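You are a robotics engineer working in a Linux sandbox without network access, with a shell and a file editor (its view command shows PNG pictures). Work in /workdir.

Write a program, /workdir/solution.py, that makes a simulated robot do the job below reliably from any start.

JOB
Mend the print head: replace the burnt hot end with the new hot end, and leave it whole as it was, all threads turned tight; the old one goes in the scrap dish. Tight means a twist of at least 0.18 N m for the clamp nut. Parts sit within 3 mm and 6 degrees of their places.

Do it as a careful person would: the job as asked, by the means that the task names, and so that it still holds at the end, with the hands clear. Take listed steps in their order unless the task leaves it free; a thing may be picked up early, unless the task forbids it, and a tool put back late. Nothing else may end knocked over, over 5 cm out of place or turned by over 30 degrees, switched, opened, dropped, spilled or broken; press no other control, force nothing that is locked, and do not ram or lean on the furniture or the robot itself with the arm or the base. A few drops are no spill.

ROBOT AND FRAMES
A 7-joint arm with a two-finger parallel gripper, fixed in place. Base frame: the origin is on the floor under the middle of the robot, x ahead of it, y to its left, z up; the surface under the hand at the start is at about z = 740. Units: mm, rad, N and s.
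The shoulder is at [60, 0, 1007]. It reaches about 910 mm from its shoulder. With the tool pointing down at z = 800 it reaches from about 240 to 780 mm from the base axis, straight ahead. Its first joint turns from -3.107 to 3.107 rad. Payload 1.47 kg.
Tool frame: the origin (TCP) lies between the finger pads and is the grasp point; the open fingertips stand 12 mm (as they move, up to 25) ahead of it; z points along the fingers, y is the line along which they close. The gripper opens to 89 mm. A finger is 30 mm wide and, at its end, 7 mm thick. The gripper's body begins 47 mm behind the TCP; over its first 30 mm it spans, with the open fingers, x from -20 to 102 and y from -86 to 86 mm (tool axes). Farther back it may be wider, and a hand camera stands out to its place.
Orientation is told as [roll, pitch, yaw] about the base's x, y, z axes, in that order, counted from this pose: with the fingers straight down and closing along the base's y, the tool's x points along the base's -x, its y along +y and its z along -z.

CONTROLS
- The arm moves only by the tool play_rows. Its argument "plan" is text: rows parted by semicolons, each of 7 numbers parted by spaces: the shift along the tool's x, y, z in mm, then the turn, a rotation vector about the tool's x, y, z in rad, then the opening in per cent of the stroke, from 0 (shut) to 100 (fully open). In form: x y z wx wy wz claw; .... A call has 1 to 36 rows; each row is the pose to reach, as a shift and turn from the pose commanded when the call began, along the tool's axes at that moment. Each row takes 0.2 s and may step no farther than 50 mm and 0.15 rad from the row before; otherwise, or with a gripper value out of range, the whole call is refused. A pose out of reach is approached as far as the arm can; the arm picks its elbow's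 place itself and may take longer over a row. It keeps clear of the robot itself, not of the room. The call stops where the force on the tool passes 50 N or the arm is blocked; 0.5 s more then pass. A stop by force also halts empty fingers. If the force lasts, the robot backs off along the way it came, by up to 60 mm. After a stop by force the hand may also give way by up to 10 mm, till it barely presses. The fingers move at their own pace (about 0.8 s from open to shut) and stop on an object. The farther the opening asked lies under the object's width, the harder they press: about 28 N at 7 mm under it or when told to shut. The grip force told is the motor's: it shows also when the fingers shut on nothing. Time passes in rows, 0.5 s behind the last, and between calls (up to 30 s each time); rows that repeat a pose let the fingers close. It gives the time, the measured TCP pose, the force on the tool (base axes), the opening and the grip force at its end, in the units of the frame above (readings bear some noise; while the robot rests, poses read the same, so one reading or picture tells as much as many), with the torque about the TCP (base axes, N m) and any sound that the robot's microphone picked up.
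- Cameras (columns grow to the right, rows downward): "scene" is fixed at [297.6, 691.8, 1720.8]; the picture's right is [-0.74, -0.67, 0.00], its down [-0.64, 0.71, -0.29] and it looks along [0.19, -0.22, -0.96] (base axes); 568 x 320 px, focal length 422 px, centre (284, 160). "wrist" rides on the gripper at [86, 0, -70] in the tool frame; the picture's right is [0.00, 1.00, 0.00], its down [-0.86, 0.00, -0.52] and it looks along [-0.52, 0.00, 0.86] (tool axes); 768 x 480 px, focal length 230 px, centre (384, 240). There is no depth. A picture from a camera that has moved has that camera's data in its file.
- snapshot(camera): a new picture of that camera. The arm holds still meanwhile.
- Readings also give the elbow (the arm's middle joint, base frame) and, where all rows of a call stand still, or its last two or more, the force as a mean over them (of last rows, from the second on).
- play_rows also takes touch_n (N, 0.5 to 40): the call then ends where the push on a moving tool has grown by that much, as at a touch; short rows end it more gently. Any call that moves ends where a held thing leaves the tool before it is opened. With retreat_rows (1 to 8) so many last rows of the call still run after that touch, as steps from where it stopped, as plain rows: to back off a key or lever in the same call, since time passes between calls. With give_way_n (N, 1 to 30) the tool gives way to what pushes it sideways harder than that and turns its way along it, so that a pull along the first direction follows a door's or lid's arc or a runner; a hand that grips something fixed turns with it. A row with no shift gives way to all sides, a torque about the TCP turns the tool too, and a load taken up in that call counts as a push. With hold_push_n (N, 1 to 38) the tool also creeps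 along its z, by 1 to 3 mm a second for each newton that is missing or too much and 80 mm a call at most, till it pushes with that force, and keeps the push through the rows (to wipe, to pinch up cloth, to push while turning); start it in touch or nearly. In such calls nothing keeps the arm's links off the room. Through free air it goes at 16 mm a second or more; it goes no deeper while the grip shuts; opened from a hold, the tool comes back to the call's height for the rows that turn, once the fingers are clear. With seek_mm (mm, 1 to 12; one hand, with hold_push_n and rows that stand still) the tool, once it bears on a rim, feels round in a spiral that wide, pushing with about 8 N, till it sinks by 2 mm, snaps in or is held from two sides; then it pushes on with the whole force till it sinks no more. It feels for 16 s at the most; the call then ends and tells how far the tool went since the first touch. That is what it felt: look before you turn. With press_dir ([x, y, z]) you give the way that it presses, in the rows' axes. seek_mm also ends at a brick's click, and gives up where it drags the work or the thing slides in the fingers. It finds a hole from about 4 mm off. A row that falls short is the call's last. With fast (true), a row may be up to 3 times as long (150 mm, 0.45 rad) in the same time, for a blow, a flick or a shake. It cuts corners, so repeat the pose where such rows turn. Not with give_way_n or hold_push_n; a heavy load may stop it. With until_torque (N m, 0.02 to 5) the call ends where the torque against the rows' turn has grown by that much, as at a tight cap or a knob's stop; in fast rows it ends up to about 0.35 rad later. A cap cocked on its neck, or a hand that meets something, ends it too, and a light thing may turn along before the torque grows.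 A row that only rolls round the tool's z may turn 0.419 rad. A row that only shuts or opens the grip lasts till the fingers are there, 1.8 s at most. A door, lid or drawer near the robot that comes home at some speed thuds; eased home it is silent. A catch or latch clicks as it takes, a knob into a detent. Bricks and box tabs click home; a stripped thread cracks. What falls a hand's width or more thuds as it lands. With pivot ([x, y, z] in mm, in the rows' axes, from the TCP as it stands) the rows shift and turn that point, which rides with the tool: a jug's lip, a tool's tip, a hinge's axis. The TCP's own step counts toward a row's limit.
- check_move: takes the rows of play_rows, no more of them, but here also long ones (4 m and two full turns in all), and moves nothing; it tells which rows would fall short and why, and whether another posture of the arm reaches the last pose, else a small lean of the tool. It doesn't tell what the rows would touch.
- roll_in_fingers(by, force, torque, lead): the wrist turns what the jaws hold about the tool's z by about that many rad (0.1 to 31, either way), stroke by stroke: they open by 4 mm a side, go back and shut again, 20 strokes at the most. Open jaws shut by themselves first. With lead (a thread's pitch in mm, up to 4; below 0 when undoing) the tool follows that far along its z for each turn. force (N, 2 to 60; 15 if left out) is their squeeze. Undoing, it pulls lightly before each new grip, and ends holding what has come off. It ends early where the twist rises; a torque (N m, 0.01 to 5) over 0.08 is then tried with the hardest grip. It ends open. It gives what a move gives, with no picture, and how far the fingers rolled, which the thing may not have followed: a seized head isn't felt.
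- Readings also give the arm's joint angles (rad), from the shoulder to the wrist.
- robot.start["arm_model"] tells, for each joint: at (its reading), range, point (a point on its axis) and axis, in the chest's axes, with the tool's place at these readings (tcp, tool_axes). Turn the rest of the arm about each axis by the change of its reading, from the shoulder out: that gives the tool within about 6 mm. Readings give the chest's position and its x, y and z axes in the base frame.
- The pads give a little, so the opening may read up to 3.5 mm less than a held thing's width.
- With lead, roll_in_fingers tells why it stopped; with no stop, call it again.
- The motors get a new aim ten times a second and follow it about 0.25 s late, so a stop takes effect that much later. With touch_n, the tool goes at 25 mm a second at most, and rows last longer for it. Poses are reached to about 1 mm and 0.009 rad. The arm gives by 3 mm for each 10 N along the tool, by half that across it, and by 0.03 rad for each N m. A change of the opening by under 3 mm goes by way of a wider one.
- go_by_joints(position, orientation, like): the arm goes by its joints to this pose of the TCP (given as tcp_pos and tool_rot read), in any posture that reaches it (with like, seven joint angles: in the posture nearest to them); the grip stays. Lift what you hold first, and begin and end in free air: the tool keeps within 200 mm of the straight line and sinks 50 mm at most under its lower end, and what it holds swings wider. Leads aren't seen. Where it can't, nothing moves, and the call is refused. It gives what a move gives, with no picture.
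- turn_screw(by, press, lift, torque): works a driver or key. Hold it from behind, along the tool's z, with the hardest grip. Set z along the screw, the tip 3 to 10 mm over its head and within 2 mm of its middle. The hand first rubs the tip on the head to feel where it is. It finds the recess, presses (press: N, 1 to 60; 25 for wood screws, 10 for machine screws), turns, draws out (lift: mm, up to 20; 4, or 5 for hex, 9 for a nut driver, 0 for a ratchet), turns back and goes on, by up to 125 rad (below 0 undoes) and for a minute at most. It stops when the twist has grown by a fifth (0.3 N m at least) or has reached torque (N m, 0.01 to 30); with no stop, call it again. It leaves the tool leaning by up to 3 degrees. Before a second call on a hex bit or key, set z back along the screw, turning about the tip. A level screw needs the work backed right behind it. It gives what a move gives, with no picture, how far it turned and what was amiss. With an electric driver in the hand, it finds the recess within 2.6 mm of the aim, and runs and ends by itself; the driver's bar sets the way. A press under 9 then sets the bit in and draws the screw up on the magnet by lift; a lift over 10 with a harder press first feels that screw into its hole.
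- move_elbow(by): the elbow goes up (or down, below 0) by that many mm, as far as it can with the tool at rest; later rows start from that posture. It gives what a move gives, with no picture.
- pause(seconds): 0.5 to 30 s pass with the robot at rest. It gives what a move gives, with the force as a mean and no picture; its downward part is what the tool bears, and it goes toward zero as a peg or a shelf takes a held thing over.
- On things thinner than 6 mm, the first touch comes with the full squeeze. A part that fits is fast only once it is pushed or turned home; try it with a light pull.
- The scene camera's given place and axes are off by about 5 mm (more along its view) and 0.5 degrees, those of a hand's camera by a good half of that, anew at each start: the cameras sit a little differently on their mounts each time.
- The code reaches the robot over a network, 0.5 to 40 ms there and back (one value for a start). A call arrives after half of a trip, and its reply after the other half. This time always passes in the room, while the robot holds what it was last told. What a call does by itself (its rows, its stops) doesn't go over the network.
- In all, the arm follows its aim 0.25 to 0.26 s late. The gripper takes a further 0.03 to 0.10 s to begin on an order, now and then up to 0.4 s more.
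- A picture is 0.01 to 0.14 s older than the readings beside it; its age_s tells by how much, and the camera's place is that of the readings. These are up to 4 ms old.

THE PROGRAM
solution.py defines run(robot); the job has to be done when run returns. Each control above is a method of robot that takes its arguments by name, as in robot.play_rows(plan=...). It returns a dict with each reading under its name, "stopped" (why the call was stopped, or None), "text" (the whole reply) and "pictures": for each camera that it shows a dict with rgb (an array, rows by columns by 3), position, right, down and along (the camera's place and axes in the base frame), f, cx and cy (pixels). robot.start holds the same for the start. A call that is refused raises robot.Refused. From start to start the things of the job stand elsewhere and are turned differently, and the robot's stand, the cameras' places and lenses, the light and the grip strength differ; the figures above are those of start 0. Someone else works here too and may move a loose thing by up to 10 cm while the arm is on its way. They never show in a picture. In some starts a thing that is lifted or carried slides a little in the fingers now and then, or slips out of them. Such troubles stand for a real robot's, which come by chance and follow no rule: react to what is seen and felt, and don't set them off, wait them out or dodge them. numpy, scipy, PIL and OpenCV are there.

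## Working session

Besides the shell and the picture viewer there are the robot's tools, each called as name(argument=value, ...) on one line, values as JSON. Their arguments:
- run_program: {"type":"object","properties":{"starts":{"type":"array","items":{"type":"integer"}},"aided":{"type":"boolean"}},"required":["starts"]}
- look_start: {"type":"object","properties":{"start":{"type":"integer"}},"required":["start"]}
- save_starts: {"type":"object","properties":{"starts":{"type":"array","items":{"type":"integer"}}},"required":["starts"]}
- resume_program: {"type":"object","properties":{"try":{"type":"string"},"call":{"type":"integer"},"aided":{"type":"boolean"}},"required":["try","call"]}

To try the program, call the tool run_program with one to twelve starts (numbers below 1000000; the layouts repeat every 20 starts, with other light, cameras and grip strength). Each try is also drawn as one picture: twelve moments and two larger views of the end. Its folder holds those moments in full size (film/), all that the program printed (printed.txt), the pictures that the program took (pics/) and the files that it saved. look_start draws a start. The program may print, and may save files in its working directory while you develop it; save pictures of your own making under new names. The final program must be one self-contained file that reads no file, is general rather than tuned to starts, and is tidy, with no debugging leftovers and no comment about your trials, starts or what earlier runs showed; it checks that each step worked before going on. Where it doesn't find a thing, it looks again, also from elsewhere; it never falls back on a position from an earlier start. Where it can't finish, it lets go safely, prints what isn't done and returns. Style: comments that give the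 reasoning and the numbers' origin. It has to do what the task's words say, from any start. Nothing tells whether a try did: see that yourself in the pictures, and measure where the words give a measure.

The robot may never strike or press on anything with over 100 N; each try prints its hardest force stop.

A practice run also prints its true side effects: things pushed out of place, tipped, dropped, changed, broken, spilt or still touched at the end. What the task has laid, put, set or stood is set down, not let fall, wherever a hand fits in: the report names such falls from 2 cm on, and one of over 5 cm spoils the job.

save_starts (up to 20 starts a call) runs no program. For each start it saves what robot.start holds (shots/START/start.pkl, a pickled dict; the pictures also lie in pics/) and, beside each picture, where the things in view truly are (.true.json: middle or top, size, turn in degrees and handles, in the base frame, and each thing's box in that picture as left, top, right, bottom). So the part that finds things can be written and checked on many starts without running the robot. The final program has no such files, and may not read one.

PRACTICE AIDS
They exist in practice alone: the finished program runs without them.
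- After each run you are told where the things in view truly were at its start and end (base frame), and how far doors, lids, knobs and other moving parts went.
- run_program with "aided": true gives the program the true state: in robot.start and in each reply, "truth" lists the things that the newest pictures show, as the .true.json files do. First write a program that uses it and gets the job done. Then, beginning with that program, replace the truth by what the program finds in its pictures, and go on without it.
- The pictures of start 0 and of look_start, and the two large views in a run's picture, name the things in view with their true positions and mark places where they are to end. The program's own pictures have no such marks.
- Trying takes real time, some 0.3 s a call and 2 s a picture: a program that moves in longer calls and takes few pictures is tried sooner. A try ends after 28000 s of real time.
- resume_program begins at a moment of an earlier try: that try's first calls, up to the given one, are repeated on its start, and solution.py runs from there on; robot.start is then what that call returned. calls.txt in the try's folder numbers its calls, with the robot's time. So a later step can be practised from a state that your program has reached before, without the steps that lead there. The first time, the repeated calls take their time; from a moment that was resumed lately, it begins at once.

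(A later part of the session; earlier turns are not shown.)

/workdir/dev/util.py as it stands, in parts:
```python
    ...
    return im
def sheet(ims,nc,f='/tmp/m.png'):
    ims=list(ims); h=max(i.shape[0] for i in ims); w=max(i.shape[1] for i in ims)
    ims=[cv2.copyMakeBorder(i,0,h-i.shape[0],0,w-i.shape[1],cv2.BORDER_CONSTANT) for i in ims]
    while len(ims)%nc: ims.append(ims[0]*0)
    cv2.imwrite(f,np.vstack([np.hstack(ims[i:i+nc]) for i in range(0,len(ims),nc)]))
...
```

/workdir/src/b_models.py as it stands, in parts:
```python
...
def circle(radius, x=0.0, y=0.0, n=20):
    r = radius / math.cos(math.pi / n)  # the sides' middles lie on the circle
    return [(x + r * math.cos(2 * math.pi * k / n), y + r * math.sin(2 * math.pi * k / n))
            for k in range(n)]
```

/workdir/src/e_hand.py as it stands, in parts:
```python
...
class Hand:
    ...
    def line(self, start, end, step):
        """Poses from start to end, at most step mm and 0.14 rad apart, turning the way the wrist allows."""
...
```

```bash
cd /workdir && cut -c1-220 runs/015_start3/log.txt | head -150
```

```text
[6|2] #1 spot_head
[6|3]   -> spot_head [638.85  60.63 740.  ] y-97.7 t0.0
[6|3] #1 study_head
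[27|20] #13 pick_out scrap dish
[27|21]   -> pick_out True [ 571.38 -187.33  740.  ] y79.1 t0.0 (0.9736842105263158, 114)
[27|21] #13 pick_out new hot end
[27|25]   -> pick_out True [473.75 -39.94 740.  ] y-103.7 t0.0 (0.8429752066115702, 121)
[27|25]   -> study_head True [636.14  57.98 740.  ] y-97.5 t0.0 mount [-1.98 -1.51  0.28] [ 2.23  1.21 -3.13]
[27|25] #13 take_off cowl
[34|29]   pic16 stand [636.31  57.84 740.  ] y-97.5 t0.0 d[0.12 0.19] ag 1.00/204  TRUE [636.   58.  739.5] y-98.0 t0 
[34|29]   pic16 cowl [636.35  57.81 758.  ] y-97.5 t0.0 d[0.03 0.04] ag 0.98/148  TRUE [636.  58. 758.] y-98.0 t0 
[39|35]    #20 play_rows {} [636.8, 58.5, 836.5] F [1.0, 0.6, -0.9] T -0.01 o 55.5 q7 -1.194 heard: pop
[41|35] #20 park cowl
[45|41]   pic23 cowl [488.39 118.35 783.8 ] y-87.9 t0.1 d[ 0.19 -0.09] ag 0.97/123  TRUE [488. 119. 784.] y-88.0 t0  inhand6 [ 0.18 -0.1   0.09] [-0.02 -0.04 -0.13] 0.97
[46|45]    #25 play_rows {'touch_n': 3} [488.5, 118.8, 779.2] F [-0.5, -0.2, 0.1] T 0.03 o 55.5 q7 -1.185 stopped in row 9: touch
[49|45]    set down at -0.1
[52|47]   pic28 cowl [488.59 118.92 740.  ] y-87.9 t0.0 d[-0.92  0.49] ag 1.00/148  TRUE [488. 119. 740.] y-88.0 t0 
[52|47] #28 take_off fan
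[55|50]   pic31 stand [636.06  57.97 740.  ] y-97.5 t0.0 d[-0.1  -0.27] ag 1.00/205  TRUE [636.   58.  739.5] y-98.0 t0 
[55|50]   pic31 fan [636.06  57.9  780.  ] y-97.6 t0.0 d[0.06 0.01] ag 0.68/110  TRUE [636.  58. 780.] y-98.0 t0 
[60|53] #35 park fan
[64|58]   pic38 fan [572.04 218.67 783.9 ] y-79.6 t0.2 d[-0.46  1.  ] ag 0.89/76  TRUE [572. 218. 784.] y-80.0 t0  inhand6 [-0.03  0.87 -0.55] [-0.46  0.08 -0.04] 0.96
[66|62]    #40 play_rows {'touch_n': 3} [570.0, 217.6, 766.8] F [-0.5, 0.5, 0.1] T 0.0 o 40.1 q7 -1.11 stopped in row 10: touch
[69|62]    set down at 0.4
[71|64]   pic43 fan [570.18 217.92 740.  ] y-79.6 t0.0 d[0.42 2.  ] ag 1.00/110  TRUE [570. 218. 740.] y-80.0 t0 
[71|64] #43 take_off first nut
[74|67]   pic46 stand [636.2  57.7 740. ] y-97.5 t0.0 d[0.25 0.17] ag 0.92/206  TRUE [636.   58.  739.5] y-98.0 t0 
[74|67]   pic46 first nut [642.19 101.6  780.  ] y-97.4 t0.0 d[-0.3   0.21] ag 0.94/50  TRUE [642. 101. 780.] y-98.0 t0 
[78|70] #49 unscrew first nut
[80|72]    stroke 1.41 [642.3 101.4 813.1] F [ 0.2 -1.   4.7] T -0.04 o 25.3 q7 -2.67
[88|81]    stroke 5.60 [641.  101.3 813.1] F [-2.   0.6  2.4] T 0.01 o 25.7 q7 -2.806
[96|88]    stroke 5.60 [641.5 101.4 813.2] F [-0.3  1.2  2.1] T -0.02 o 25.4 q7 -2.806
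[104|95]    stroke 5.60 [642.6 101.7 812.7] F [-1.1  0.7  0. ] T 0.0 o 25.2 q7 -2.782
[112|102]    stroke 5.60 [642.4 101.6 813.8] F [-1.8  0.3  4.1] T -0.02 o 26.0 q7 -2.812
[121|110]    stroke 5.60 [641.3 101.4 813.3] F [-2.1  0.7  3.6] T -0.02 o 25.2 q7 -2.808
[129|117]    stroke 5.60 [641.5 101.5 813.3] F [-2.6  1.6  4. ] T -0.04 o 25.2 q7 -2.8
[138|123]    stroke 5.60 [641.7 101.2 812.7] F [-2.7  1.7  2.6] T 0.04 o 26.0 q7 -2.803
[146|130]    stroke 5.60 [641.7 101.1 812.4] F [-2.   2.1  0.1] T -0.02 o 25.6 q7 -2.805
[149|133] #60 park first nut
[153|137]   pic63 first nut [665.18 -93.74 784.05] y-54.1 t0.0 d[0.07 0.54] ag 0.69/42  TRUE [665. -94. 784.] y-23.0 t0  inhand6 [ 0.21  0.73 -0.43] [ 0.71  1.5  -0.  ] 0.86
[155|141]    #65 play_rows {'touch_n': 3} [664.7, -93.9, 766.4] F [-0.5, -0.4, 0.1] T -0.02 o 25.6 q7 -2.272 stopped in row 11: touch
[158|141]    set down at 0.0
[160|143]   pic68 first nut [664.82 -93.71 740.  ] y-53.9 t0.0 d[0.15 0.74] ag 0.94/50  TRUE [664. -94. 740.] y-23.0 t0 
[160|143] #68 take_off second nut
[163|145]   pic70 stand [635.86  58.06 740.  ] y-97.6 t0.0 d[-0.31 -0.38] ag 0.97/242  TRUE [636.   58.  739.5] y-98.0 t0 
[163|145]   pic70 second nut [630.2   14.55 780.  ] y-97.5 t0.0 d[-0.12  0.11] ag 0.84/50  TRUE [630.  14. 780.] y-98.0 t0 
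[167|147] #73 unscrew second nut
[168|149]    stroke 1.38 [629.8  14.4 814.8] F [-2.6 -0.4  5.9] T -0.03 o 25.7 q7 -2.672
[177|158]    stroke 5.60 [629.7  14.2 814.7] F [-0.9 -2.8  3.6] T -0.01 o 25.8 q7 -2.806
[185|167]    stroke 5.60 [629.5  14.3 814.6] F [-3.1  0.4  1.1] T -0.05 o 25.8 q7 -2.808
[193|174]    stroke 5.60 [629.4  14.3 814.7] F [-1.7 -1.5  1. ] T 0.0 o 25.2 q7 -2.798
[201|180]    stroke 5.60 [629.6  14.3 814.3] F [-1.2 -1.  -0.1] T -0.02 o 25.7 q7 -2.805
[209|187]    stroke 5.60 [630.1  14.2 814.1] F [-1.9 -2.8  1.7] T 0.0 o 26.2 q7 -2.794
[217|194]    stroke 5.60 [630.4  14.1 814. ] F [ 1.6 -2.2 -3.4] T 0.06 o 25.1 q7 -2.806
[226|201]    stroke 5.60 [629.7  14.4 814.1] F [-2.1 -1.6  3.9] T 0.01 o 25.7 q7 -2.798
[234|207]    stroke 5.60 [630.   14.3 814. ] F [-0.8  0.1 -0.2] T 0.02 o 26.0 q7 -2.801
[236|209] #84 park second nut
[241|214]   pic87 second nut [650.31 228.99 784.48] y-15.0 t0.3 d[1.91 0.72] ag 0.98/44  TRUE [648. 229. 785.] y13.0 t1  inhand6 [ 2.46  0.65 -0.65] [-0.04  0.67 -0.  ] 0.98
[243|218]    #89 play_rows {'touch_n': 3} [648.3, 229.6, 767.1] F [0.6, 0.1, 0.2] T 0.02 o 26.0 q7 -2.183 stopped in row 11: touch
[246|218]    set down at -0.9
[248|221]   pic92 second nut [648.97 229.52 740.  ] y-15.1 t0.0 d[ 0.92 -0.22] ag 1.00/50  TRUE [648. 229. 740.] y12.0 t0 
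[248|221] #92 take_off clamp bar
[254|225]   pic95 stand [636.26  58.   740.  ] y-97.4 t0.0 d[0.  0.4] ag 0.98/201  TRUE [636.   58.  739.5] y-98.0 t0 
[254|225]   pic95 clamp bar [636.07  57.95 772.  ] y-97.2 t0.0 d[ 0.07 -0.18] ag 0.94/170  TRUE [636.  58. 772.] y-97.0 t0 
[259|229] #99 park clamp bar
[264|235]   pic102 clamp bar [453.42 266.65 784.7 ] y-69.5 t0.3 d[ 0.46 -0.63] ag 1.00/130  TRUE [453. 267. 785.] y-70.0 t0  inhand6 [ 0.42 -0.69  0.14] [-0.42 -0.07 -0.21] 1.00
[265|239]    #104 play_rows {'touch_n': 3} [455.3, 265.8, 765.3] F [0.6, -0.2, 0.3] T -0.02 o 45.8 q7 -1.107 stopped in row 10: touch
[268|239]    set down at -0.0
[270|242]   pic107 clamp bar [455.87 266.15 740.  ] y-69.4 t0.0 d[-0.25 -0.19] ag 0.93/170  TRUE [455. 267. 740.] y-70.0 t0 
[270|242] #107 scrap
[277|246]   pic110 stand [636.18  57.79 740.  ] y-97.3 t0.0 d[ 0.23 -0.05] ag 0.88/253  TRUE [636.   58.  739.5] y-98.0 t0 
[277|247]   pic110 burnt hot end [636.57  57.7  758.  ] y-97.6 t0.0 d[0.04 0.4 ] ag 0.64/142  TRUE [635.9   57.61 758.  ] y-98.0 t0 
[285|255]   pic116 scrap dish [ 569.29 -185.99  740.  ] y78.4 t0.0 d[0.92 2.3 ] ag 0.79/81  TRUE [ 570. -187.  740.] y-102.0 t0 
[287|258]   pic118 burnt hot end [ 570.   -175.57  785.5 ] y-10.9 t0.2 d[ 0.65 -0.15] ag 0.71/113  TRUE [ 569.91 -175.18  785.  ] y-11.0 t0  inhand6 [ 0.73  0.29 -0.07] [ 1.76 -0.51 -0.02] 0.73
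[289|261]    #120 play_rows {'touch_n': 3} [570.7, -179.2, 776.0] F [-0.3, 0.1, 0.4] T -0.02 o 30.1 q7 -1.611 stopped in row 10: touch
[292|261]    set down at -0.2
[294|263] #122 put_on new hot end
[300|267]   pic125 new hot end [473.59 -39.14 740.  ] y-102.9 t0.0 d[-0.74 -0.34] ag 0.95/142  TRUE [473.74 -39.25 740.  ] y-103.0 t0 
[304|271]   pic129 new hot end [473.7 -38.9 740. ] y-102.8 t0.0 d[-0.25  0.05] ag 0.91/86  TRUE [473.74 -39.25 740.  ] y-103.0 t0 
[304|271] #129 insert new hot end
[309|278]   pic132 stand [635.71  57.59 740.  ] y-97.3 t0.0 d[ 0.26 -0.44] ag 0.89/250  TRUE [636.   58.  739.5] y-98.0 t0 
[309|278]   pic132 new hot end [638.11  57.63 773.9 ] y-97.2 t0.1 d[-0.   0.1] ag 0.90/86  TRUE [638.9   57.61 774.  ] y-98.0 t0  inhand6 [0.   0.56 0.43] [ 0.17  0.23 -0.1 ] 0.86
[310|282]    #134 play_rows {'touch_n': 6} [636.2, 57.8, 790.1] F [0.0, 0.6, 0.5] T 0.01 o 30.1 q7 0.314 stopped in row 11: touch
[313|282]    over seat [-0.23  0.26 -0.3 ] y0.0 t0.0 F [0.  0.6 0.5]
[316|287]   pic138 stand [635.67  57.94 740.  ] y-97.5 t0.0 d[-0.34 -0.09] ag 0.88/249  TRUE [636.   58.  739.5] y-98.0 t0 
[316|287]   pic138 new hot end [636.2   57.84 758.  ] y-97.5 t0.0 d[0.03 0.55] ag 0.91/142  TRUE [636.9   57.61 758.  ] y-98.0 t0 
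[316|287] #138 put_on clamp bar
[324|292]   pic141 clamp bar [455.6  266.88 740.  ] y-69.4 t0.0 d[-0.78  0.  ] ag 0.98/170  TRUE [455. 267. 740.] y-70.0 t0 
[327|295]   pic145 clamp bar [455.49 267.01 740.  ] y-69.3 t0.0 d[-0.16 -0.05] ag 0.98/136  TRUE [455. 267. 740.] y-69.0 t0 
[327|295] #145 insert clamp bar
[332|301]   pic148 stand [636.18  57.97 740.  ] y-97.5 t0.0 d[-0.1   0.51] ag 0.99/163  TRUE [636.   58.  739.5] y-98.0 t0 
[332|301]   pic148 clamp bar [633.78  60.87 795.37] y-97.3 t0.3 d[-0.09 -0.18] ag 0.92/130  TRUE [633.  61. 796.] y-98.0 t0  inhand6 [-0.32 -0.23  0.08] [-0.13  0.19  0.05] 0.92
[333|303]    #150 play_rows {'touch_n': 6} [635.3, 59.6, 816.7] F [-0.2, 0.1, 0.7] T 0.0 o 45.9 q7 -1.147 stopped in row 6: touch
[334|303]    over seat [-2.1  -0.55 19.1 ] y-0.3 t0.1 F [-0.2  0.1  0.7]
[335|305]   pic152 stand [636.34  57.78 740.  ] y-97.5 t0.0 d[0.17 0.18] ag 0.94/177  TRUE [636.   58.  739.5] y-98.0 t0 
[335|305]   pic152 clamp bar [635.42  59.99 796.85] y-97.8 t0.2 d[-0.06 -0.21] ag 0.94/130  TRUE [635.  60. 797.] y-98.0 t0  inhand6 [-0.29 -0.27  0.22] [-0.04  0.28  0.13] 0.94
[340|310]    over seat [-0.38 -0.24 -0.4 ] y0.1 t0.2 F [0.9 0.9 3.9]
[344|314]   pic158 stand [636.07  58.08 740.  ] y-97.6 t0.0 d[-0.27 -0.3 ] ag 0.97/200  TRUE [636.   58.  739.5] y-98.0 t0 
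[344|314]   pic158 clamp bar [635.75  58.3  772.  ] y-97.3 t0.0 d[-0.17 -0.34] ag 0.91/170  TRUE [635.  58. 772.] y-98.0 t0 
[344|314] #158 put_on first nut
[349|317]   pic161 first nut [664.75 -93.9  740.  ] y-53.8 t0.0 d[ 0.11 -0.17] ag 0.82/50  TRUE [664. -94. 740.] y-23.0 t0 
[353|320]   pic165 first nut [664.93 -93.73 740.  ] y-53.9 t0.0 d[-0.03  0.24] ag 0.81/42  TRUE [665. -94. 740.] y-23.0 t1 
[353|320] #165 insert first nut
[357|325]   pic168 stand [636.19  57.77 740.  ] y-97.6 t0.0 d[0.29 0.16] ag 0.89/192  TRUE [636.   58.  739.5] y-98.0 t0 
[357|325]   pic168 first nut [642.52 102.03 798.11] y-35.3 t0.1 d[0.01 0.26] ag 0.70/40  TRUE [642. 101. 798.] y-5.0 t1  inhand6 [ 0.9  -0.21 -0.25] [ 0.6  -0.12  0.  ] 0.72
[358|329]    #170 play_rows {'touch_n': 6} [640.9, 102.7, 813.0] F [-0.6, 1.1, 0.6] T 0.0 o 25.0 q7 -1.368 stopped in row 9: touch
[360|329]    over seat [-0.53 -0.5   5.2 ] y62.2 t0.2 F [-0.6  1.1  0.6]
[360|329] #170 screw_on first nut
[368|337]    stroke 5.60 [641.5 102.4 812.8] F [-3.9  1.7  0.7] T 0.07 o 25.6 q7 2.426
[376|345]    stroke 5.60 [641.9 102.1 813.4] F [-0.1  0.   2. ] T 0.01 o 25.6 q7 2.773
[384|353]    stroke 5.60 [642.6 102.1 812.2] F [2.1 1.2 0.2] T 0.0 o 26.0 q7 2.796
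[392|362]    stroke 5.60 [642.1 102.  812.4] F [-2.5 -0.2  0.2] T 0.01 o 25.1 q7 2.8
[399|369]    stroke 5.60 [642.4 102.1 812.6] F [1.6 2.2 1.5] T -0.03 o 25.9 q7 2.798
[407|377]    stroke 5.60 [642.1 102.2 812.7] F [-2.   2.1  2.3] T -0.01 o 26.0 q7 2.798
[407|377] #178 tighten first nut
[415|408]    #182 roll_in_fingers {'by': 31, 'force': 15, 'lead': 1, 'torque': 0.28} [641.0, 101.7, 813.5] F [-0.04, 0.07, -0.05] T 0.02 o 38.3 q7 0.494 fingers rolled: 5.044 | strokes: 4 | stopped: the twist at the wris
[444|413]    twist 0 [-0.01, 0.1, 0.0] 2.819 [-4.1  -0.19  4.1 ] [('print hea', -97.0), ('clamp nut', -63.0)]
[445|415]    twist 1 [-0.04, 0.11, 0.18] 2.806 [-4.5 -0.7  5.1] []
[446|417]    twist 2 [-0.02, 0.12, 0.16] 2.792 [-3.9 -0.2  4.9] [('print hea', -97.0), ('clamp nut', -63.0)]
[447|418]    twist 3 [-0.06, 0.0, 0.2] 2.779 [-2.1 -0.9  3.5] []
[448|420]    twist 4 [-0.07, 0.03, 0.31] 2.763 [-2.1 -1.3  4.2] [('print hea', -97.0), ('clamp nut', -64.0)]
[449|422]    twist 5 [-0.05, 0.03, 0.26] 2.751 [-2.8 -0.7  2.9] []
[450|424]    twist 6 [-0.08, 0.08, 0.25] 2.733 [-1.8 -0.8  2.5] [('print hea', -97.0), ('clamp nut', -65.0)]
[451|426]    twist 7 [0.05, 0.04, 0.15] 2.719 [-2.9 -0.1  4. ] []
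[452|428]    twist 8 [-0.04, -0.03, 0.24] 2.702 [ 0.2 -0.4  3.4] [('print hea', -97.0), ('clamp nut', -66.0)]
[455|432]   pic203 stand [635.71  58.25 740.  ] y-97.0 t0.0 d[-0.41 -0.54] ag 0.88/217  TRUE [635.   58.  739.5] y-97.0 t0 
[455|432]   pic203 first nut [641.48 101.6  780.  ] y-96.9 t0.0 d[0.26 0.45] ag 0.64/50  TRUE [641. 102. 780.] y-66.0 t0 
[455|432] #203 put_on second nut
[463|438]   pic207 second nut [649.14 229.59 740.  ] y-14.8 t0.0 d[0.14 0.11] ag 0.98/50  TRUE [648. 229. 740.] y12.0 t0 
[466|441]   pic211 second nut [650.29 229.73 740.  ] y-14.7 t0.0 d[1.08 0.44] ag 0.98/42  TRUE [650. 229. 740.] y12.0 t0 
[466|441] #211 insert second nut
[471|446]   pic214 stand [635.34  58.27 740.  ] y-97.3 t0.0 d[ 0.02 -0.37] ag 0.98/220  TRUE [635.   58.  739.5] y-97.0 t0 
[471|446]   pic214 second nut [630.78  15.79 797.41] y-34.1 t0.3 d[-0.01 -0.25] ag 0.88/42  TRUE [630.  16. 798.] y-8.0 t0  inhand6 [ 0.12 -0.63 -0.57] [1.   0.66 0.  ] 0.90
[472|449]    #216 play_rows {'touch_n': 6} [629.8, 15.7, 814.8] F [0.3, 0.0, -0.6] T 0.0 o 25.4 q7 -1.429 stopped in row 9: touch
[474|449]    over seat [-0.47  0.8   5.7 ] y63.1 t0.3 F [ 0.3  0.  -0.6]
[474|449] #216 screw_on second nut
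[482|455]    stroke 5.60 [629.7  14.6 813.6] F [-4.2 -1.5  2.8] T 0.03 o 25.7 q7 2.445
[490|467]    stroke 5.60 [629.9  14.4 812.8] F [ 1.3 -0.2  1.3] T 0.03 o 25.7 q7 2.77
[498|477]    stroke 5.60 [630.7  14.4 813.4] F [-0.1 -3.   2.5] T 0.03 o 25.3 q7 2.791
[506|484]    stroke 5.60 [630.2  14.3 813. ] F [-0.2 -0.7  0.5] T -0.04 o 25.6 q7 2.793
[514|495]    stroke 5.60 [630.3  14.4 813.7] F [ 2.7 -1.7  0.8] T -0.01 o 26.0 q7 2.803
[522|507]    stroke 5.60 [631.1  14.6 812.5] F [ 2.1 -2.6 -0.4] T 0.02 o 25.6 q7 2.796
[522|507] #224 tighten second nut
[529|534]    #228 roll_in_fingers {'by': 31, 'force': 15, 'lead': 1, 'torque': 0.28} [630.0, 14.3, 813.9] F [0.0, 0.03, 0.14] T 0.02 o 38.5 q7 0.841 fingers rolled: 4.468 | strokes: 4 | stopped: the twist at the wrist ro
[559|537]   pic231 stand [635.19  58.03 740.  ] y-97.2 t0.0 d[ 0.26 -0.12] ag 0.90/197  TRUE [635.   58.  739.5] y-97.0 t0 
[559|537]   pic231 second nut [630.14  14.04 780.  ] y-97.2 t0.0 d[0.27 0.46] ag 0.78/50  TRUE [630.  14. 780.] y-65.0 t0 
[559|537] #231 put_on fan
[567|541]   pic235 fan [570.06 217.94 740.  ] y-79.9 t0.0 d[-0.04 -0.12] ag 1.00/110  TRUE [570. 218. 740.] y-80.0 t0 
[570|543]   pic239 fan [571.34 218.16 740.  ] y-80.0 t0.0 d[-0.   1.3] ag 0.97/72  TRUE [571. 218. 740.] y-80.0 t0 
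[570|543] #239 insert fan
```

```bash
cd /workdir && sed -n '151,$p' runs/015_start3/log.txt | cut -c1-200; for s in 5 13; do echo == $s; grep -E "twist|roll_in|over seat|PRINT|REJECT|heard" runs/015_start$s/log.txt | cut -c1-330; done
```

```text
[575|548]   pic242 stand [635.69  58.11 740.  ] y-97.2 t0.0 d[-0.15  0.49] ag 0.99/179  TRUE [635.   58.  739.5] y-97.0 t0 
[575|548]   pic242 fan [634.32  56.93 793.27] y-97.0 t0.1 d[-0.01  0.03] ag 0.86/72  TRUE [634.  57. 793.] y-97.0 t0  inhand6 [-0.48  0.01  0.24] [-0.05  0.18 -0.04] 0.89
[576|551]    #244 play_rows {'touch_n': 6} [634.9, 57.8, 806.0] F [-0.4, 0.0, 0.5] T 0.02 o 40.0 q7 -1.237 stopped in row 10: touch
[578|551]    over seat [ 0.55 -0.44 -0.4 ] y-0.3 t0.1 F [-0.4  0.   0.5]
[582|555]   pic248 stand [635.88  58.34 740.  ] y-97.2 t0.0 d[-0.25  0.15] ag 0.99/205  TRUE [635.   58.  739.5] y-97.0 t0 
[582|555]   pic248 fan [635.1   58.17 780.  ] y-97.3 t0.0 d[ 0.27 -0.75] ag 0.66/110  TRUE [635.  58. 780.] y-97.0 t0 
[582|555] #248 put_on cowl
[586|558]   pic251 cowl [488.37 118.93 740.  ] y-87.9 t0.0 d[-0.02 -0.22] ag 1.00/148  TRUE [488. 119. 740.] y-88.0 t0 
[590|561]   pic255 cowl [489.7  119.11 740.  ] y-87.8 t0.0 d[-0.13  1.33] ag 1.00/123  TRUE [489. 119. 740.] y-88.0 t0 
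[590|561] #255 insert cowl
[593|565]   pic258 stand [635.64  58.19 740.  ] y-97.4 t0.0 d[ 0.18 -0.21] ag 0.98/101  TRUE [635.   58.  739.5] y-97.0 t0 
[593|565]   pic258 cowl [638.69  58.74 799.39] y-97.2 t0.1 d[-0.01 -0.05] ag 0.99/123  TRUE [638.  59. 800.] y-97.0 t0  inhand6 [-0.02 -0.09 -0.7 ] [-0.07 -0.02  0.06] 1.00
[594|569]    #260 play_rows {'touch_n': 6} [638.1, 58.2, 818.4] F [-1.4, 0.1, 1.0] T 0.01 o 55.7 q7 -1.248 stopped in row 15: touch
[598|569]    over seat [-0.71  2.42 21.5 ] y0.1 t0.6 F [-1.4  0.1  1. ]
[600|572]   pic262 stand [635.86  58.18 740.  ] y-97.2 t0.0 d[-0.02  0.22] ag 1.00/100  TRUE [635.   58.  739.5] y-97.0 t0 
[600|572]   pic262 cowl [640.15  59.36 800.83] y-97.2 t0.5 d[-0.    0.14] ag 0.95/127  TRUE [640.  59. 801.] y-97.0 t0  inhand6 [-0.    0.14 -0.26] [-0.01  0.01  0.05] 0.94
[600|576]    #264 play_rows {'touch_n': 6} [638.0, 57.5, 818.7] F [-0.4, 0.2, 0.0] T 0.0 o 55.7 q7 -1.246 stopped in row 16: touch
[604|576]    over seat [ 0.06  2.62 21.8 ] y-0.1 t0.1 F [-0.4  0.2  0. ]
[606|579]   pic266 stand [635.57  57.97 740.  ] y-97.3 t0.0 d[ 0.24 -0.26] ag 0.91/100  TRUE [635.   58.  739.5] y-97.0 t0 
[606|579]   pic266 cowl [638.3   58.49 798.13] y-97.2 t0.1 d[ 0.01 -0.06] ag 0.99/123  TRUE [638.  59. 799.] y-97.0 t0  inhand6 [ 0.03 -0.09 -0.47] [-0.04  0.07  0.1 ] 1.00
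[611|586]    #269 play_rows {'touch_n': 6} [635.4, 57.7, 797.1] F [-1.5, -0.6, -1.1] T -0.04 o 55.7 q7 -1.237 heard: snap | stopped in row 9: touch
[613|586]    over seat [-0.06  0.28  0.2 ] y-0.0 t0.1 F [-1.5 -0.6 -1.1]
[617|591]   pic273 stand [635.73  58.07 740.  ] y-97.2 t0.0 d[-0.12  0.14] ag 0.98/205  TRUE [635.   58.  739.5] y-97.0 t0 
[617|591]   pic273 cowl [635.72  58.02 758.  ] y-97.2 t0.0 d[ 0.05 -0.  ] ag 0.96/148  TRUE [635.  58. 758.] y-97.0 t0 
[617|591] PRINT The new hot end is in, the head is whole and tight, and the burnt one is in the scrap dish.
[620|592] end
== 5
[35|35]    #20 play_rows {} [719.4, 236.4, 837.8] F [-0.5, 0.2, -1.5] T -0.02 o 55.5 q7 -1.395 heard: pop
[308|279]    over seat [-0.1   0.97  0.  ] y-0.0 t0.2 F [0.3 1.2 4.5]
[333|302]    over seat [-0.21  0.54  0.1 ] y0.1 t0.3 F [-0.1 -0.6  5.1]
[354|320]    over seat [-0.89 -0.19  5.6 ] y52.2 t0.2 F [0.3 0.4 0. ]
[410|400]    #178 roll_in_fingers {'by': 31, 'force': 15, 'lead': 1, 'torque': 0.28} [716.4, 281.3, 813.4] F [-0.14, -0.13, 0.05] T 0.01 o 38.2 q7 0.391 fingers rolled: 4.712 | strokes: 4 | stopped: the twist at the wrist rose to the torque asked for
[440|405]    twist 0 [-0.05, -0.02, -0.01] 3.099 [-1.36 -0.94  2.7 ] [('print hea', -86.0), ('clamp nut', -76.0)]
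[440|406]    twist 1 [-0.01, 0.05, 0.18] 3.089 [-0.1 -0.5  3. ] []
[441|408]    twist 2 [-0.12, 0.03, 0.17] 3.077 [-0.5 -0.2  3. ] [('print hea', -86.0), ('clamp nut', -77.0)]
[442|409]    twist 3 [0.01, -0.04, 0.22] 3.059 [-1.4 -1.4  3.8] []
[443|411]    twist 4 [0.09, -0.01, 0.2] 3.045 [-1.5 -1.2  3. ] [('print hea', -86.0), ('clamp nut', -77.0)]
[444|412]    twist 5 [-0.01, -0.03, 0.17] 3.035 [0.7 0.2 3.9] []
[445|414]    twist 6 [-0.11, 0.03, 0.26] 3.018 [-0.9 -1.1  3.3] [('print hea', -86.0), ('clamp nut', -78.0)]
[446|415]    twist 7 [0.01, -0.02, 0.27] 3.004 [3.2 0.7 2.2] []
[447|417]    twist 8 [-0.08, -0.06, 0.31] 2.984 [2.2 0.1 3.2] [('print hea', -86.0), ('clamp nut', -79.0)]
[469|438]    over seat [-0.26 -0.02  5.7 ] y51.5 t0.4 F [0.7 0.5 1. ]
[524|520]    #223 roll_in_fingers {'by': 31, 'force': 15, 'lead': 1, 'torque': 0.28} [722.2, 193.2, 813.4] F [-0.03, 0.12, 0.06] T 0.03 o 39.0 q7 0.66 fingers rolled: 5.149 | strokes: 4 | stopped: the twist at the wrist rose to the torque asked for
[572|536]    over seat [ 0.03  0.32 -0.3 ] y-0.0 t0.1 F [-1.5 -1.5  3.5]
[593|557]    #255 play_rows {'touch_n': 6} [719.3, 236.7, 796.3] F [-1.2, -0.1, -0.7] T 0.0 o 55.9 q7 -1.215 heard: snap | stopped in row 9: touch
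[595|557]    over seat [-0.01 -0.11  0.2 ] y-0.3 t0.1 F [-1.2 -0.1 -0.7]
[601|562] PRINT The new hot end is in, the head is whole and tight, and the burnt one is in the scrap dish.
== 13
[34|34]    #20 play_rows {} [619.2, 239.4, 837.6] F [0.6, 0.3, -0.3] T -0.02 o 55.7 q7 -1.066 heard: pop
[308|283]    over seat [ 0.03 -0.37  2.84] y-0.0 t0.5 F [0.  0.4 0.3]
[313|289]    over seat [-0.29 -0.55  2.64] y-0.1 t0.2 F [-2.8  0.6  1.5]
[318|295]    over seat [-0.32 -0.42  2.34] y-0.0 t0.2 F [ 0.7  0.4 -0.7]
[335|314]    over seat [ 0.3   0.65 -0.26] y-0.5 t0.8 F [ 0.89 -0.31  7.44]
[359|339]    over seat [-0.29  0.42 -0.1 ] y-0.1 t0.2 F [-0.7  0.1 -0.3]
[379|361]    over seat [-0.13 -0.38  5.6 ] y63.2 t0.1 F [-2.6 -1.3  5. ]
[435|435]    #187 roll_in_fingers {'by': 31, 'force': 15, 'lead': 1, 'torque': 0.28} [626.0, 282.8, 812.9] F [0.23, 0.14, -0.1] T 0.03 o 38.5 q7 0.368 fingers rolled: 4.608 | strokes: 4 | stopped: the twist at the wrist rose to the torque asked for
[465|442]    twist 0 [0.01, -0.07, 0.04] -3.044 [-1.16 -1.66  4.38] [('print hea', -99.0), ('clamp nut', -69.0)]
[466|443]    twist 1 [0.07, 0.02, 0.11] -3.048 [ 0.5 -1.1  3. ] []
[467|446]    twist 2 [-0.15, 0.08, 0.11] -3.061 [-2.3 -0.6  5.9] [('print hea', -99.0), ('clamp nut', -70.0)]
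[468|447]    twist 3 [-0.13, 0.01, 0.17] -3.075 [-0.9 -0.4  5.1] []
[468|449]    twist 4 [0.02, -0.04, 0.24] -3.089 [-0.8 -1.4  4.9] [('print hea', -99.0), ('clamp nut', -70.0)]
[469|450]    twist 5 [-0.05, 0.09, 0.23] -3.107 [ 0.1 -1.4  5.5] []
[470|452]    twist 6 [-0.03, 0.03, 0.24] -3.122 [-1.3 -0.6  4.9] [('print hea', -99.0), ('clamp nut', -71.0)]
[471|453]    twist 7 [-0.13, 0.0, 0.32] -3.136 [-0.1 -0.8  3.5] []
[472|455]    twist 8 [-0.01, 0.05, 0.24] 3.135 [-2.  -1.3  5.6] [('print hea', -99.0), ('clamp nut', -72.0)]
[494|478]    over seat [0.19 0.16 6.1 ] y63.9 t0.2 F [ 0.2  0.9 -0.2]
[548|553]    #232 roll_in_fingers {'by': 31, 'force': 15, 'lead': 1, 'torque': 0.28} [611.8, 195.7, 813.2] F [0.14, -0.1, 0.08] T 0.0 o 38.9 q7 0.482 fingers rolled: 4.59 | strokes: 4 | stopped: the twist at the wrist rose to the torque asked for
[594|569]    over seat [ 0.31 -0.26  5.9 ] y-0.1 t0.2 F [-1.   0.5 -1.1]
[598|574]    over seat [-0.63  1.48  7.7 ] y-0.0 t0.2 F [-0.1 -0.5 -0.3]
[601|580]    over seat [-0.52  1.22  7.6 ] y-0.1 t0.2 F [-0.2  0.2  0.1]
[611|593]    over seat [-4.78  9.65  7.31] y1.6 t2.1 F [0.33 0.86 7.62]
[615|599]    over seat [-1.06  0.77  7.6 ] y-0.0 t0.1 F [ 0.1 -0.6  0.8]
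[619|604]    over seat [-0.11 -1.38 -0.3 ] y-0.0 t0.2 F [-0.61 -0.31  6.55]
[640|631]    #278 play_rows {'touch_n': 6} [618.4, 238.4, 797.1] F [1.6, -0.1, -1.1] T 0.0 o 55.6 q7 -0.913 heard: snap | stopped in row 9: touch
[643|631]    over seat [-0.2  -0.41  0.2 ] y0.3 t0.0 F [ 1.6 -0.1 -1.1]
[647|636] PRINT The new hot end is in, the head is whole and tight, and the burnt one is in the scrap dish.
```

View /workdir/runs/015_start5/film.png

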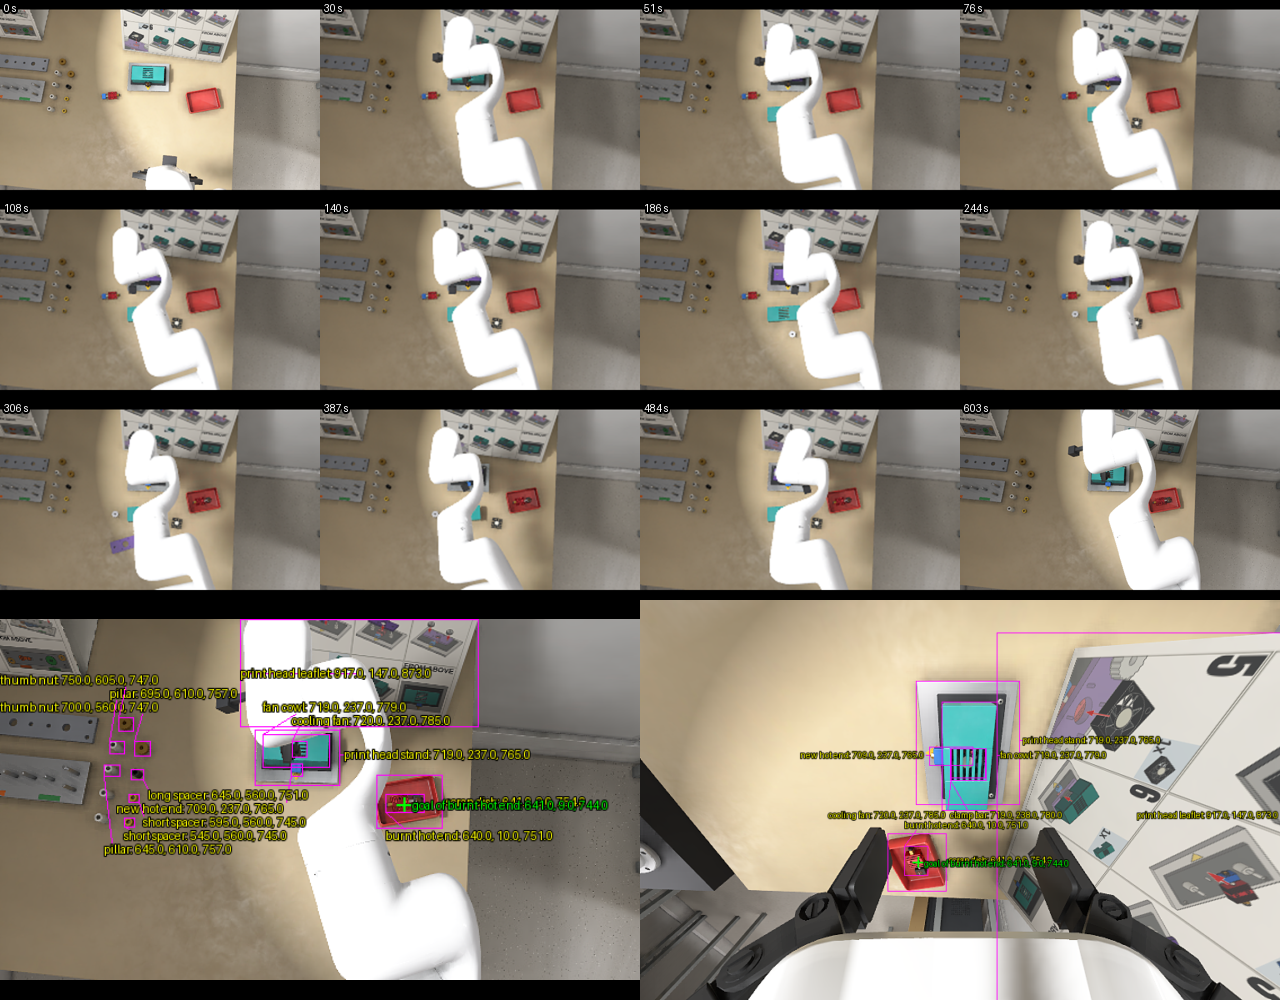

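```bash
cd /workdir && awk '$1>=253 && $1<=272' runs/015_start3/plays.txt | cut -c1-170; echo; awk '$1>=238 && $1<=270' runs/015_start13/plays.txt | cut -c1-170;  grep -n "" runs/015_start3/calls.txt | sed -n '176,186p' | cut -c1-200
```

```text
253 7 way [ -0.1    0.04 -34.  ] off [ 1.53 -0.63  1.12] rot [-0.17  5.   -4.39] aimcorr [ 0.43 -0.18  0.31] F [1.1 0.2 0.3] 
254 1 way [0. 0. 0.] off [ 0.5  -0.06  0.71] rot [ 1.89  3.07 -2.63] aimcorr [0. 0. 0.] F [-0.07 -0.02  0.21] 
256 9 way [146.62 -60.75  71.81] off [-4.82 -0.01  0.2 ] rot [-2.24 -1.72 -0.46] aimcorr [-4.82 -0.01  0.2 ] F [ 0.59 -0.28 -0.7 ] 
257 3 way [  4.82   0.01 -11.3 ] off [2.78 0.39 0.1 ] rot [-0.26 -1.98 -0.46] aimcorr [1.43 0.2  0.05] F [ 0.1  0.1 -1.3] 
259 1 way [-1.67 -0.35 -3.05] off [ 1.62 -0.26  0.5 ] rot [3.9  6.54 2.11] aimcorr [ 0.58 -0.09  0.18] F [-0.9 -0.1 -1. ] 
260 20 way [ -0.4    0.06 -29.78] off [ 2.74  0.37 12.1 ] rot [ 0.97 10.09  1.85] aimcorr [ 0.95  0.09 12.12] F [-1.4  0.1  1. ] stop
261 6 way [ 1.79  0.28 20.48] off [1.8 0.8 1.1] rot [-0.26 -1.98 -0.  ] aimcorr [0.48 0.22 0.3 ] F [-0.3 -0.8 -0.6] 
263 1 way [-3.18 -0.57 -3.3 ] off [ 0.2  -0.35  0.9 ] rot [ 4.57 -3.63 -0.29] aimcorr [ 0.05 -0.08  0.22] F [ 0.   0.3 -0.7] 
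264 20 way [ -0.03   0.06 -29.81] off [ 2.58 -0.32 12.39] rot [-1.56  0.58 -2.24] aimcorr [ 0.64 -0.1  12.39] F [-0.4  0.2  0. ] stop
265 6 way [ 1.95 -0.23 20.2 ] off [-0.1  0.7 -1.4] rot [ 0. -0.  0.] aimcorr [-0.02  0.16 -0.33] F [-0.3 -0.4 -0.8] 
267 1 way [-2.86 -0.02 -2.67] off [ 0.59  0.56 -0.4 ] rot [-0.99  0.13 -0.53] aimcorr [ 0.13  0.12 -0.09] F [-0.4 -0.4 -1.2] 
268 20 way [ -0.09  -0.09 -29.59] off [-0.05  1.42 -0.02] rot [-0.87  0.12 -0.46] aimcorr [-0.01  0.33 -0.  ] F [ 0.4 -0.5 -0.5] 
269 9 way [ -0.03  -0.37 -13.31] off [0.29 0.06 4.2 ] rot [-0.99  0.13 -0.53] aimcorr [0.07 0.1  4.2 ] F [-1.5 -0.6 -1.1] stop
270 4 way [0. 0. 0.] off [ 0.22 -0.04  0.  ] rot [-0.59  0.08 -0.32] aimcorr [0. 0. 0.] F [-0.7 -1.1 -0.9] 
271 1 way [0. 0. 0.] off [ 0.32 -0.04  0.1 ] rot [-0.59  0.08  1.68] aimcorr [0. 0. 0.] F [-0.16 -0.13  0.1 ] 
272 6 way [ 0.   0.  45.9] off [1.02 0.06 0.1 ] rot [-0.59  0.08 -0.32] aimcorr [0.26 0.01 0.03] F [ 0.7  0.1 -0.3] 

239 3 way [  0.09   0.27 -14.16] off [ 0.02 -0.05 -0.68] rot [2.56 1.21 3.24] aimcorr [ 0.01 -0.02 -0.21] F [ 0.1  0.2 -1. ] 
240 4 way [ -0.01   0.02 -15.79] off [ 0.02 -0.15 -0.18] rot [2.56 1.21 3.24] aimcorr [ 0.01 -0.04 -0.05] F [-0.2  0.  -0.3] 
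241 1 way [0. 0. 0.] off [ 0.01 -0.01 -0.04] rot [1.53 0.73 1.94] aimcorr [0. 0. 0.] F [-0.38 -0.27  0.12] 
243 10 way [ 78.63 137.6   83.96] off [-3.31  1.39 -0.6 ] rot [-3.95  0.61 -2.59] aimcorr [-1.88  0.79 -0.34] F [-0.01  0.56 -0.09] 
244 6 way [  1.88  -0.79 -29.66] off [ 0.99 -0.31 -0.7 ] rot [-3.95  0.61 -2.59] aimcorr [ 0.39 -0.12 -0.27] F [-0.7 -0.7 -0.8] 
246 1 way [ 0.37  0.28 -2.73] off [ 1.73 -0.17  0.4 ] rot [-3.95  0.62 -1.36] aimcorr [0. 0. 0.] F [0.2 0.7 0.5] 
247 10 way [  0.   0. -15.] off [-0.27 -0.17  9.9 ] rot [-3.8   1.6  -1.36] aimcorr [-0.08 -0.05  9.9 ] F [-1.   0.5 -1.1] stop
248 3 way [-0.18 -0.11  8.1 ] off [ 0.8 -1.2  0.6] rot [-0.15 -0.99  0.  ] aimcorr [ 0.21 -0.32  0.16] F [ 0.1  0.5 -1. ] 
250 1 way [-0.19  0.42 -3.16] off [1.17 0.3  0.4 ] rot [-3.95  0.62 -0.47] aimcorr [0.28 0.07 0.1 ] F [-0.8  0.1 -1. ] 
251 11 way [ -0.28  -0.07 -15.1 ] off [ 1.57  0.5  11.7 ] rot [-3.95  0.62 -0.47] aimcorr [ 0.53  0.16 11.72] F [-0.1 -0.5 -0.3] stop
252 2 way [1.04 0.34 6.28] off [-0.2 -0.3  0.5] rot [ 0. -0.  0.] aimcorr [-0.04 -0.07  0.11] F [-0.2  0.2 -1. ] 
254 1 way [-1.5  -0.32 -3.11] off [ 0.84  1.19 -0.2 ] rot [-3.95  0.62 -1.27] aimcorr [ 0.18  0.25 -0.04] F [0.1 0.4 0.1] 
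255 10 way [ -0.18  -0.25 -14.96] off [ 1.24  0.39 11.6 ] rot [-2.28 -1.67 -1.27] aimcorr [ 0.37  0.24 11.61] F [-0.2  0.2  0.1] stop
256 3 way [0. 0. 0.] off [ 9.47  2.15 -0.31] rot [ 33.88 -16.1   28.02] aimcorr [ 9.42  2.02 -2.6 ] F [0.33 0.86 7.62] 
257 3 way [0.05 0.13 8.97] off [-2.2  -5.1  -2.69] rot [-7.92  9.07 -0.74] aimcorr [-2.2  -5.1  -2.69] F [ 0.6  0.  -0.1] 
259 2 way [-7.19  3.17 -0.3 ] off [ 0.09  0.33 -1.2 ] rot [ 0.68 -2.13  0.25] aimcorr [ 0.04  0.17 -0.62] F [ 0.3 -0.7  0.1] 
260 10 way [ -0.04  -0.17 -14.38] off [ 0.49  0.33 11.6 ] rot [ 1.98 -0.31 -0.74] aimcorr [ 0.2  0.2 11.6] F [ 0.1 -0.6  0.8] stop
261 3 way [0. 0. 0.] off [-2.01 -0.38 -7.9 ] rot [-3.08 -1.54 -0.45] aimcorr [-1.92 -0.33 -9.87] F [-0.61 -0.31  6.55] stop
262 4 way [0. 0. 0.] off [ 0.81 -0.85  2.56] rot [0. 0. 0.] aimcorr [0. 0. 0.] F [-0.2  0.1 -0.1] 
263 1 way [0. 0. 0.] off [ 0.81 -0.85  2.66] rot [0. 0. 0.] aimcorr [0. 0. 0.] F [-0.06  0.13  0.1 ] 
264 4 way [ 0.  0. 28.] off [ 0.61 -0.95  3.87] rot [0. 0. 0.] aimcorr [ 0.61 -0.95  3.87] F [ 0.3 -0.2 -0.1] 
266 7 way [-154.81    0.65   14.4 ] off [-1.99  2.95 -2.3 ] rot [ 3.05  1.92 -1.67] aimcorr [-1.99  2.95 -2.3 ] F [-0.4   0.09 -0.09] 
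267 5 way [  1.99  -2.95 -21.92] off [ 1.71 -2.45  1.22] rot [-2.08 -2.94 -1.67] aimcorr [ 0.88 -1.26  0.63] F [ 0.4 -0.1 -0.2] 
269 3 way [ -0.68   0.94 -14.63] off [ 1.1  -1.02 -0.08] rot [-2.08 -2.94 -1.91] aimcorr [ 0.4  -0.37 -0.03] F [-0.6 -0.2  0.4] 
270 7 way [ -0.4    0.37 -33.87] off [ 1.7  -0.72  0.82] rot [-2.08 -2.94 -1.91] aimcorr [ 0.53 -0.22  0.25] F [-0.4 -0.1 -0.2] 
176:176 391.5 s play_rows
177:177 399.3 s play_rows
178:178 407.4 s play_rows
179:179 408.3 s play_rows
180:180 412.8 s play_rows
181:181 414.8 s play_rows
182:182 440.2 s roll_in_fingers
183:183 441.2 s play_rows
184:184 442.3 s play_rows
185:185 443.2 s play_rows
186:186 444.1 s play_rows
```

```bash
cd /workdir && cat > dev/t10.py <<'E'
import re,sys,numpy as np,matplotlib; matplotlib.use('Agg'); import matplotlib.pyplot as plt
runs=sys.argv[1:]
fig,ax=plt.subplots(len(runs)*2,1,figsize=(16,3.0*len(runs)*2))
for i,run in enumerate(runs):
    acc=np.zeros(3); R=[]
    for l in open(f'runs/{run}/plays.txt'):
        n,rows=map(int,l.split()[:2]); v=[np.array(x.split(),float) for x in re.findall(r'\[([^\]]*)\]',l)]
        way,off,rot,corr,F=v
        R.append([n,rows,np.linalg.norm(way[:2]),np.linalg.norm(F),*(acc+off),*(acc+corr),np.linalg.norm(way)]); acc=acc+corr
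    R=np.array(R)
    for k in (0,1):
        a=ax[2*i+k]; fl=R[:,2]>30; ld=R[:,3]>2; still=R[:,10]<1
        a.plot(R[:,0],R[:,7+k],'k-',lw=.6); a.plot(R[fl,0],R[fl,4+k],'r.'); a.plot(R[~fl&~ld&~still,0],R[~fl&~ld&~still,4+k],'b.'); a.plot(R[~fl&(ld|still),0],R[~fl&(ld|still),4+k],'g+'); a.grid(); a.set_ylabel(run+' '+'xy'[k])
plt.tight_layout(); plt.savefig('/tmp/m.png',dpi=80)
E
python3 dev/t10.py 015_start3 015_start5 015_start13
```

```text
Traceback (most recent call last):
  File "/workdir/dev/t10.py", line 1, in <module>
    import re,sys,numpy as np,matplotlib; matplotlib.use('Agg'); import matplotlib.pyplot as plt
    ^^^^^^^^^^^^^^^^^^^^^^^^^^^^^^^^^^^^
ModuleNotFoundError: No module named 'matplotlib'
```

View /tmp/m.png

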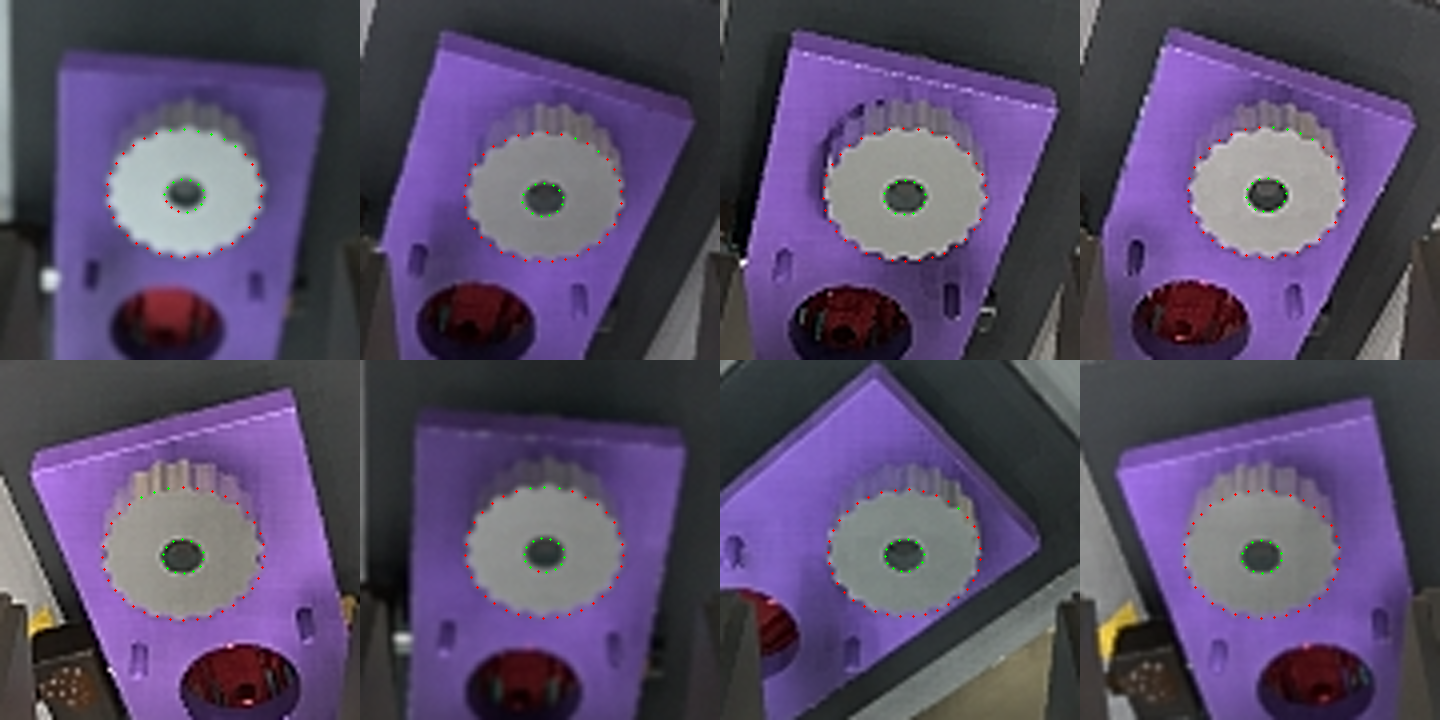

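```bash
cd /workdir && cat > dev/t10.py <<'E'
import re,sys,numpy as np,cv2
runs=sys.argv[1:]; ims=[]
for i,run in enumerate(runs):
    acc=np.zeros(3); R=[]
    for l in open(f'runs/{run}/plays.txt'):
        n,rows=map(int,l.split()[:2]); v=[np.array(x.split(),float) for x in re.findall(r'\[([^\]]*)\]',l)]
        way,off,rot,corr,F=v[:5]
        R.append([n,rows,np.linalg.norm(way[:2]),np.linalg.norm(F),*(acc+off),*(acc+corr),np.linalg.norm(way)]); acc=acc+corr
    R=np.array(R)
    for k in (0,1):
        im=np.full((200,1500,3),255,np.uint8); m=np.median(R[:,4+k]); P=lambda n,v:(int(n*5),int(100-(v-m)*14))
        for v in range(-7,8): cv2.line(im,P(0,round(m)+v),P(300,round(m)+v),(230,230,230))
        for a,b in zip(R,R[1:]): cv2.line(im,P(a[0],a[7+k]),P(b[0],b[7+k]),(0,0,0))
        for r in R: cv2.circle(im,P(r[0],r[4+k]),2,(0,0,255) if r[2]>30 else (0,170,0) if r[3]>2 or r[10]<1 else (255,0,0),-1)
        cv2.putText(im,run+' '+'xy'[k],(5,15),0,.5,(0,0,0)); cv2.line(im,(0,199),(1500,199),(0,0,0)); ims.append(im)
cv2.imwrite('/tmp/m.png',np.vstack(ims))
E
python3 dev/t10.py 015_start3 015_start5 015_start13
```

```text
(no output)
```

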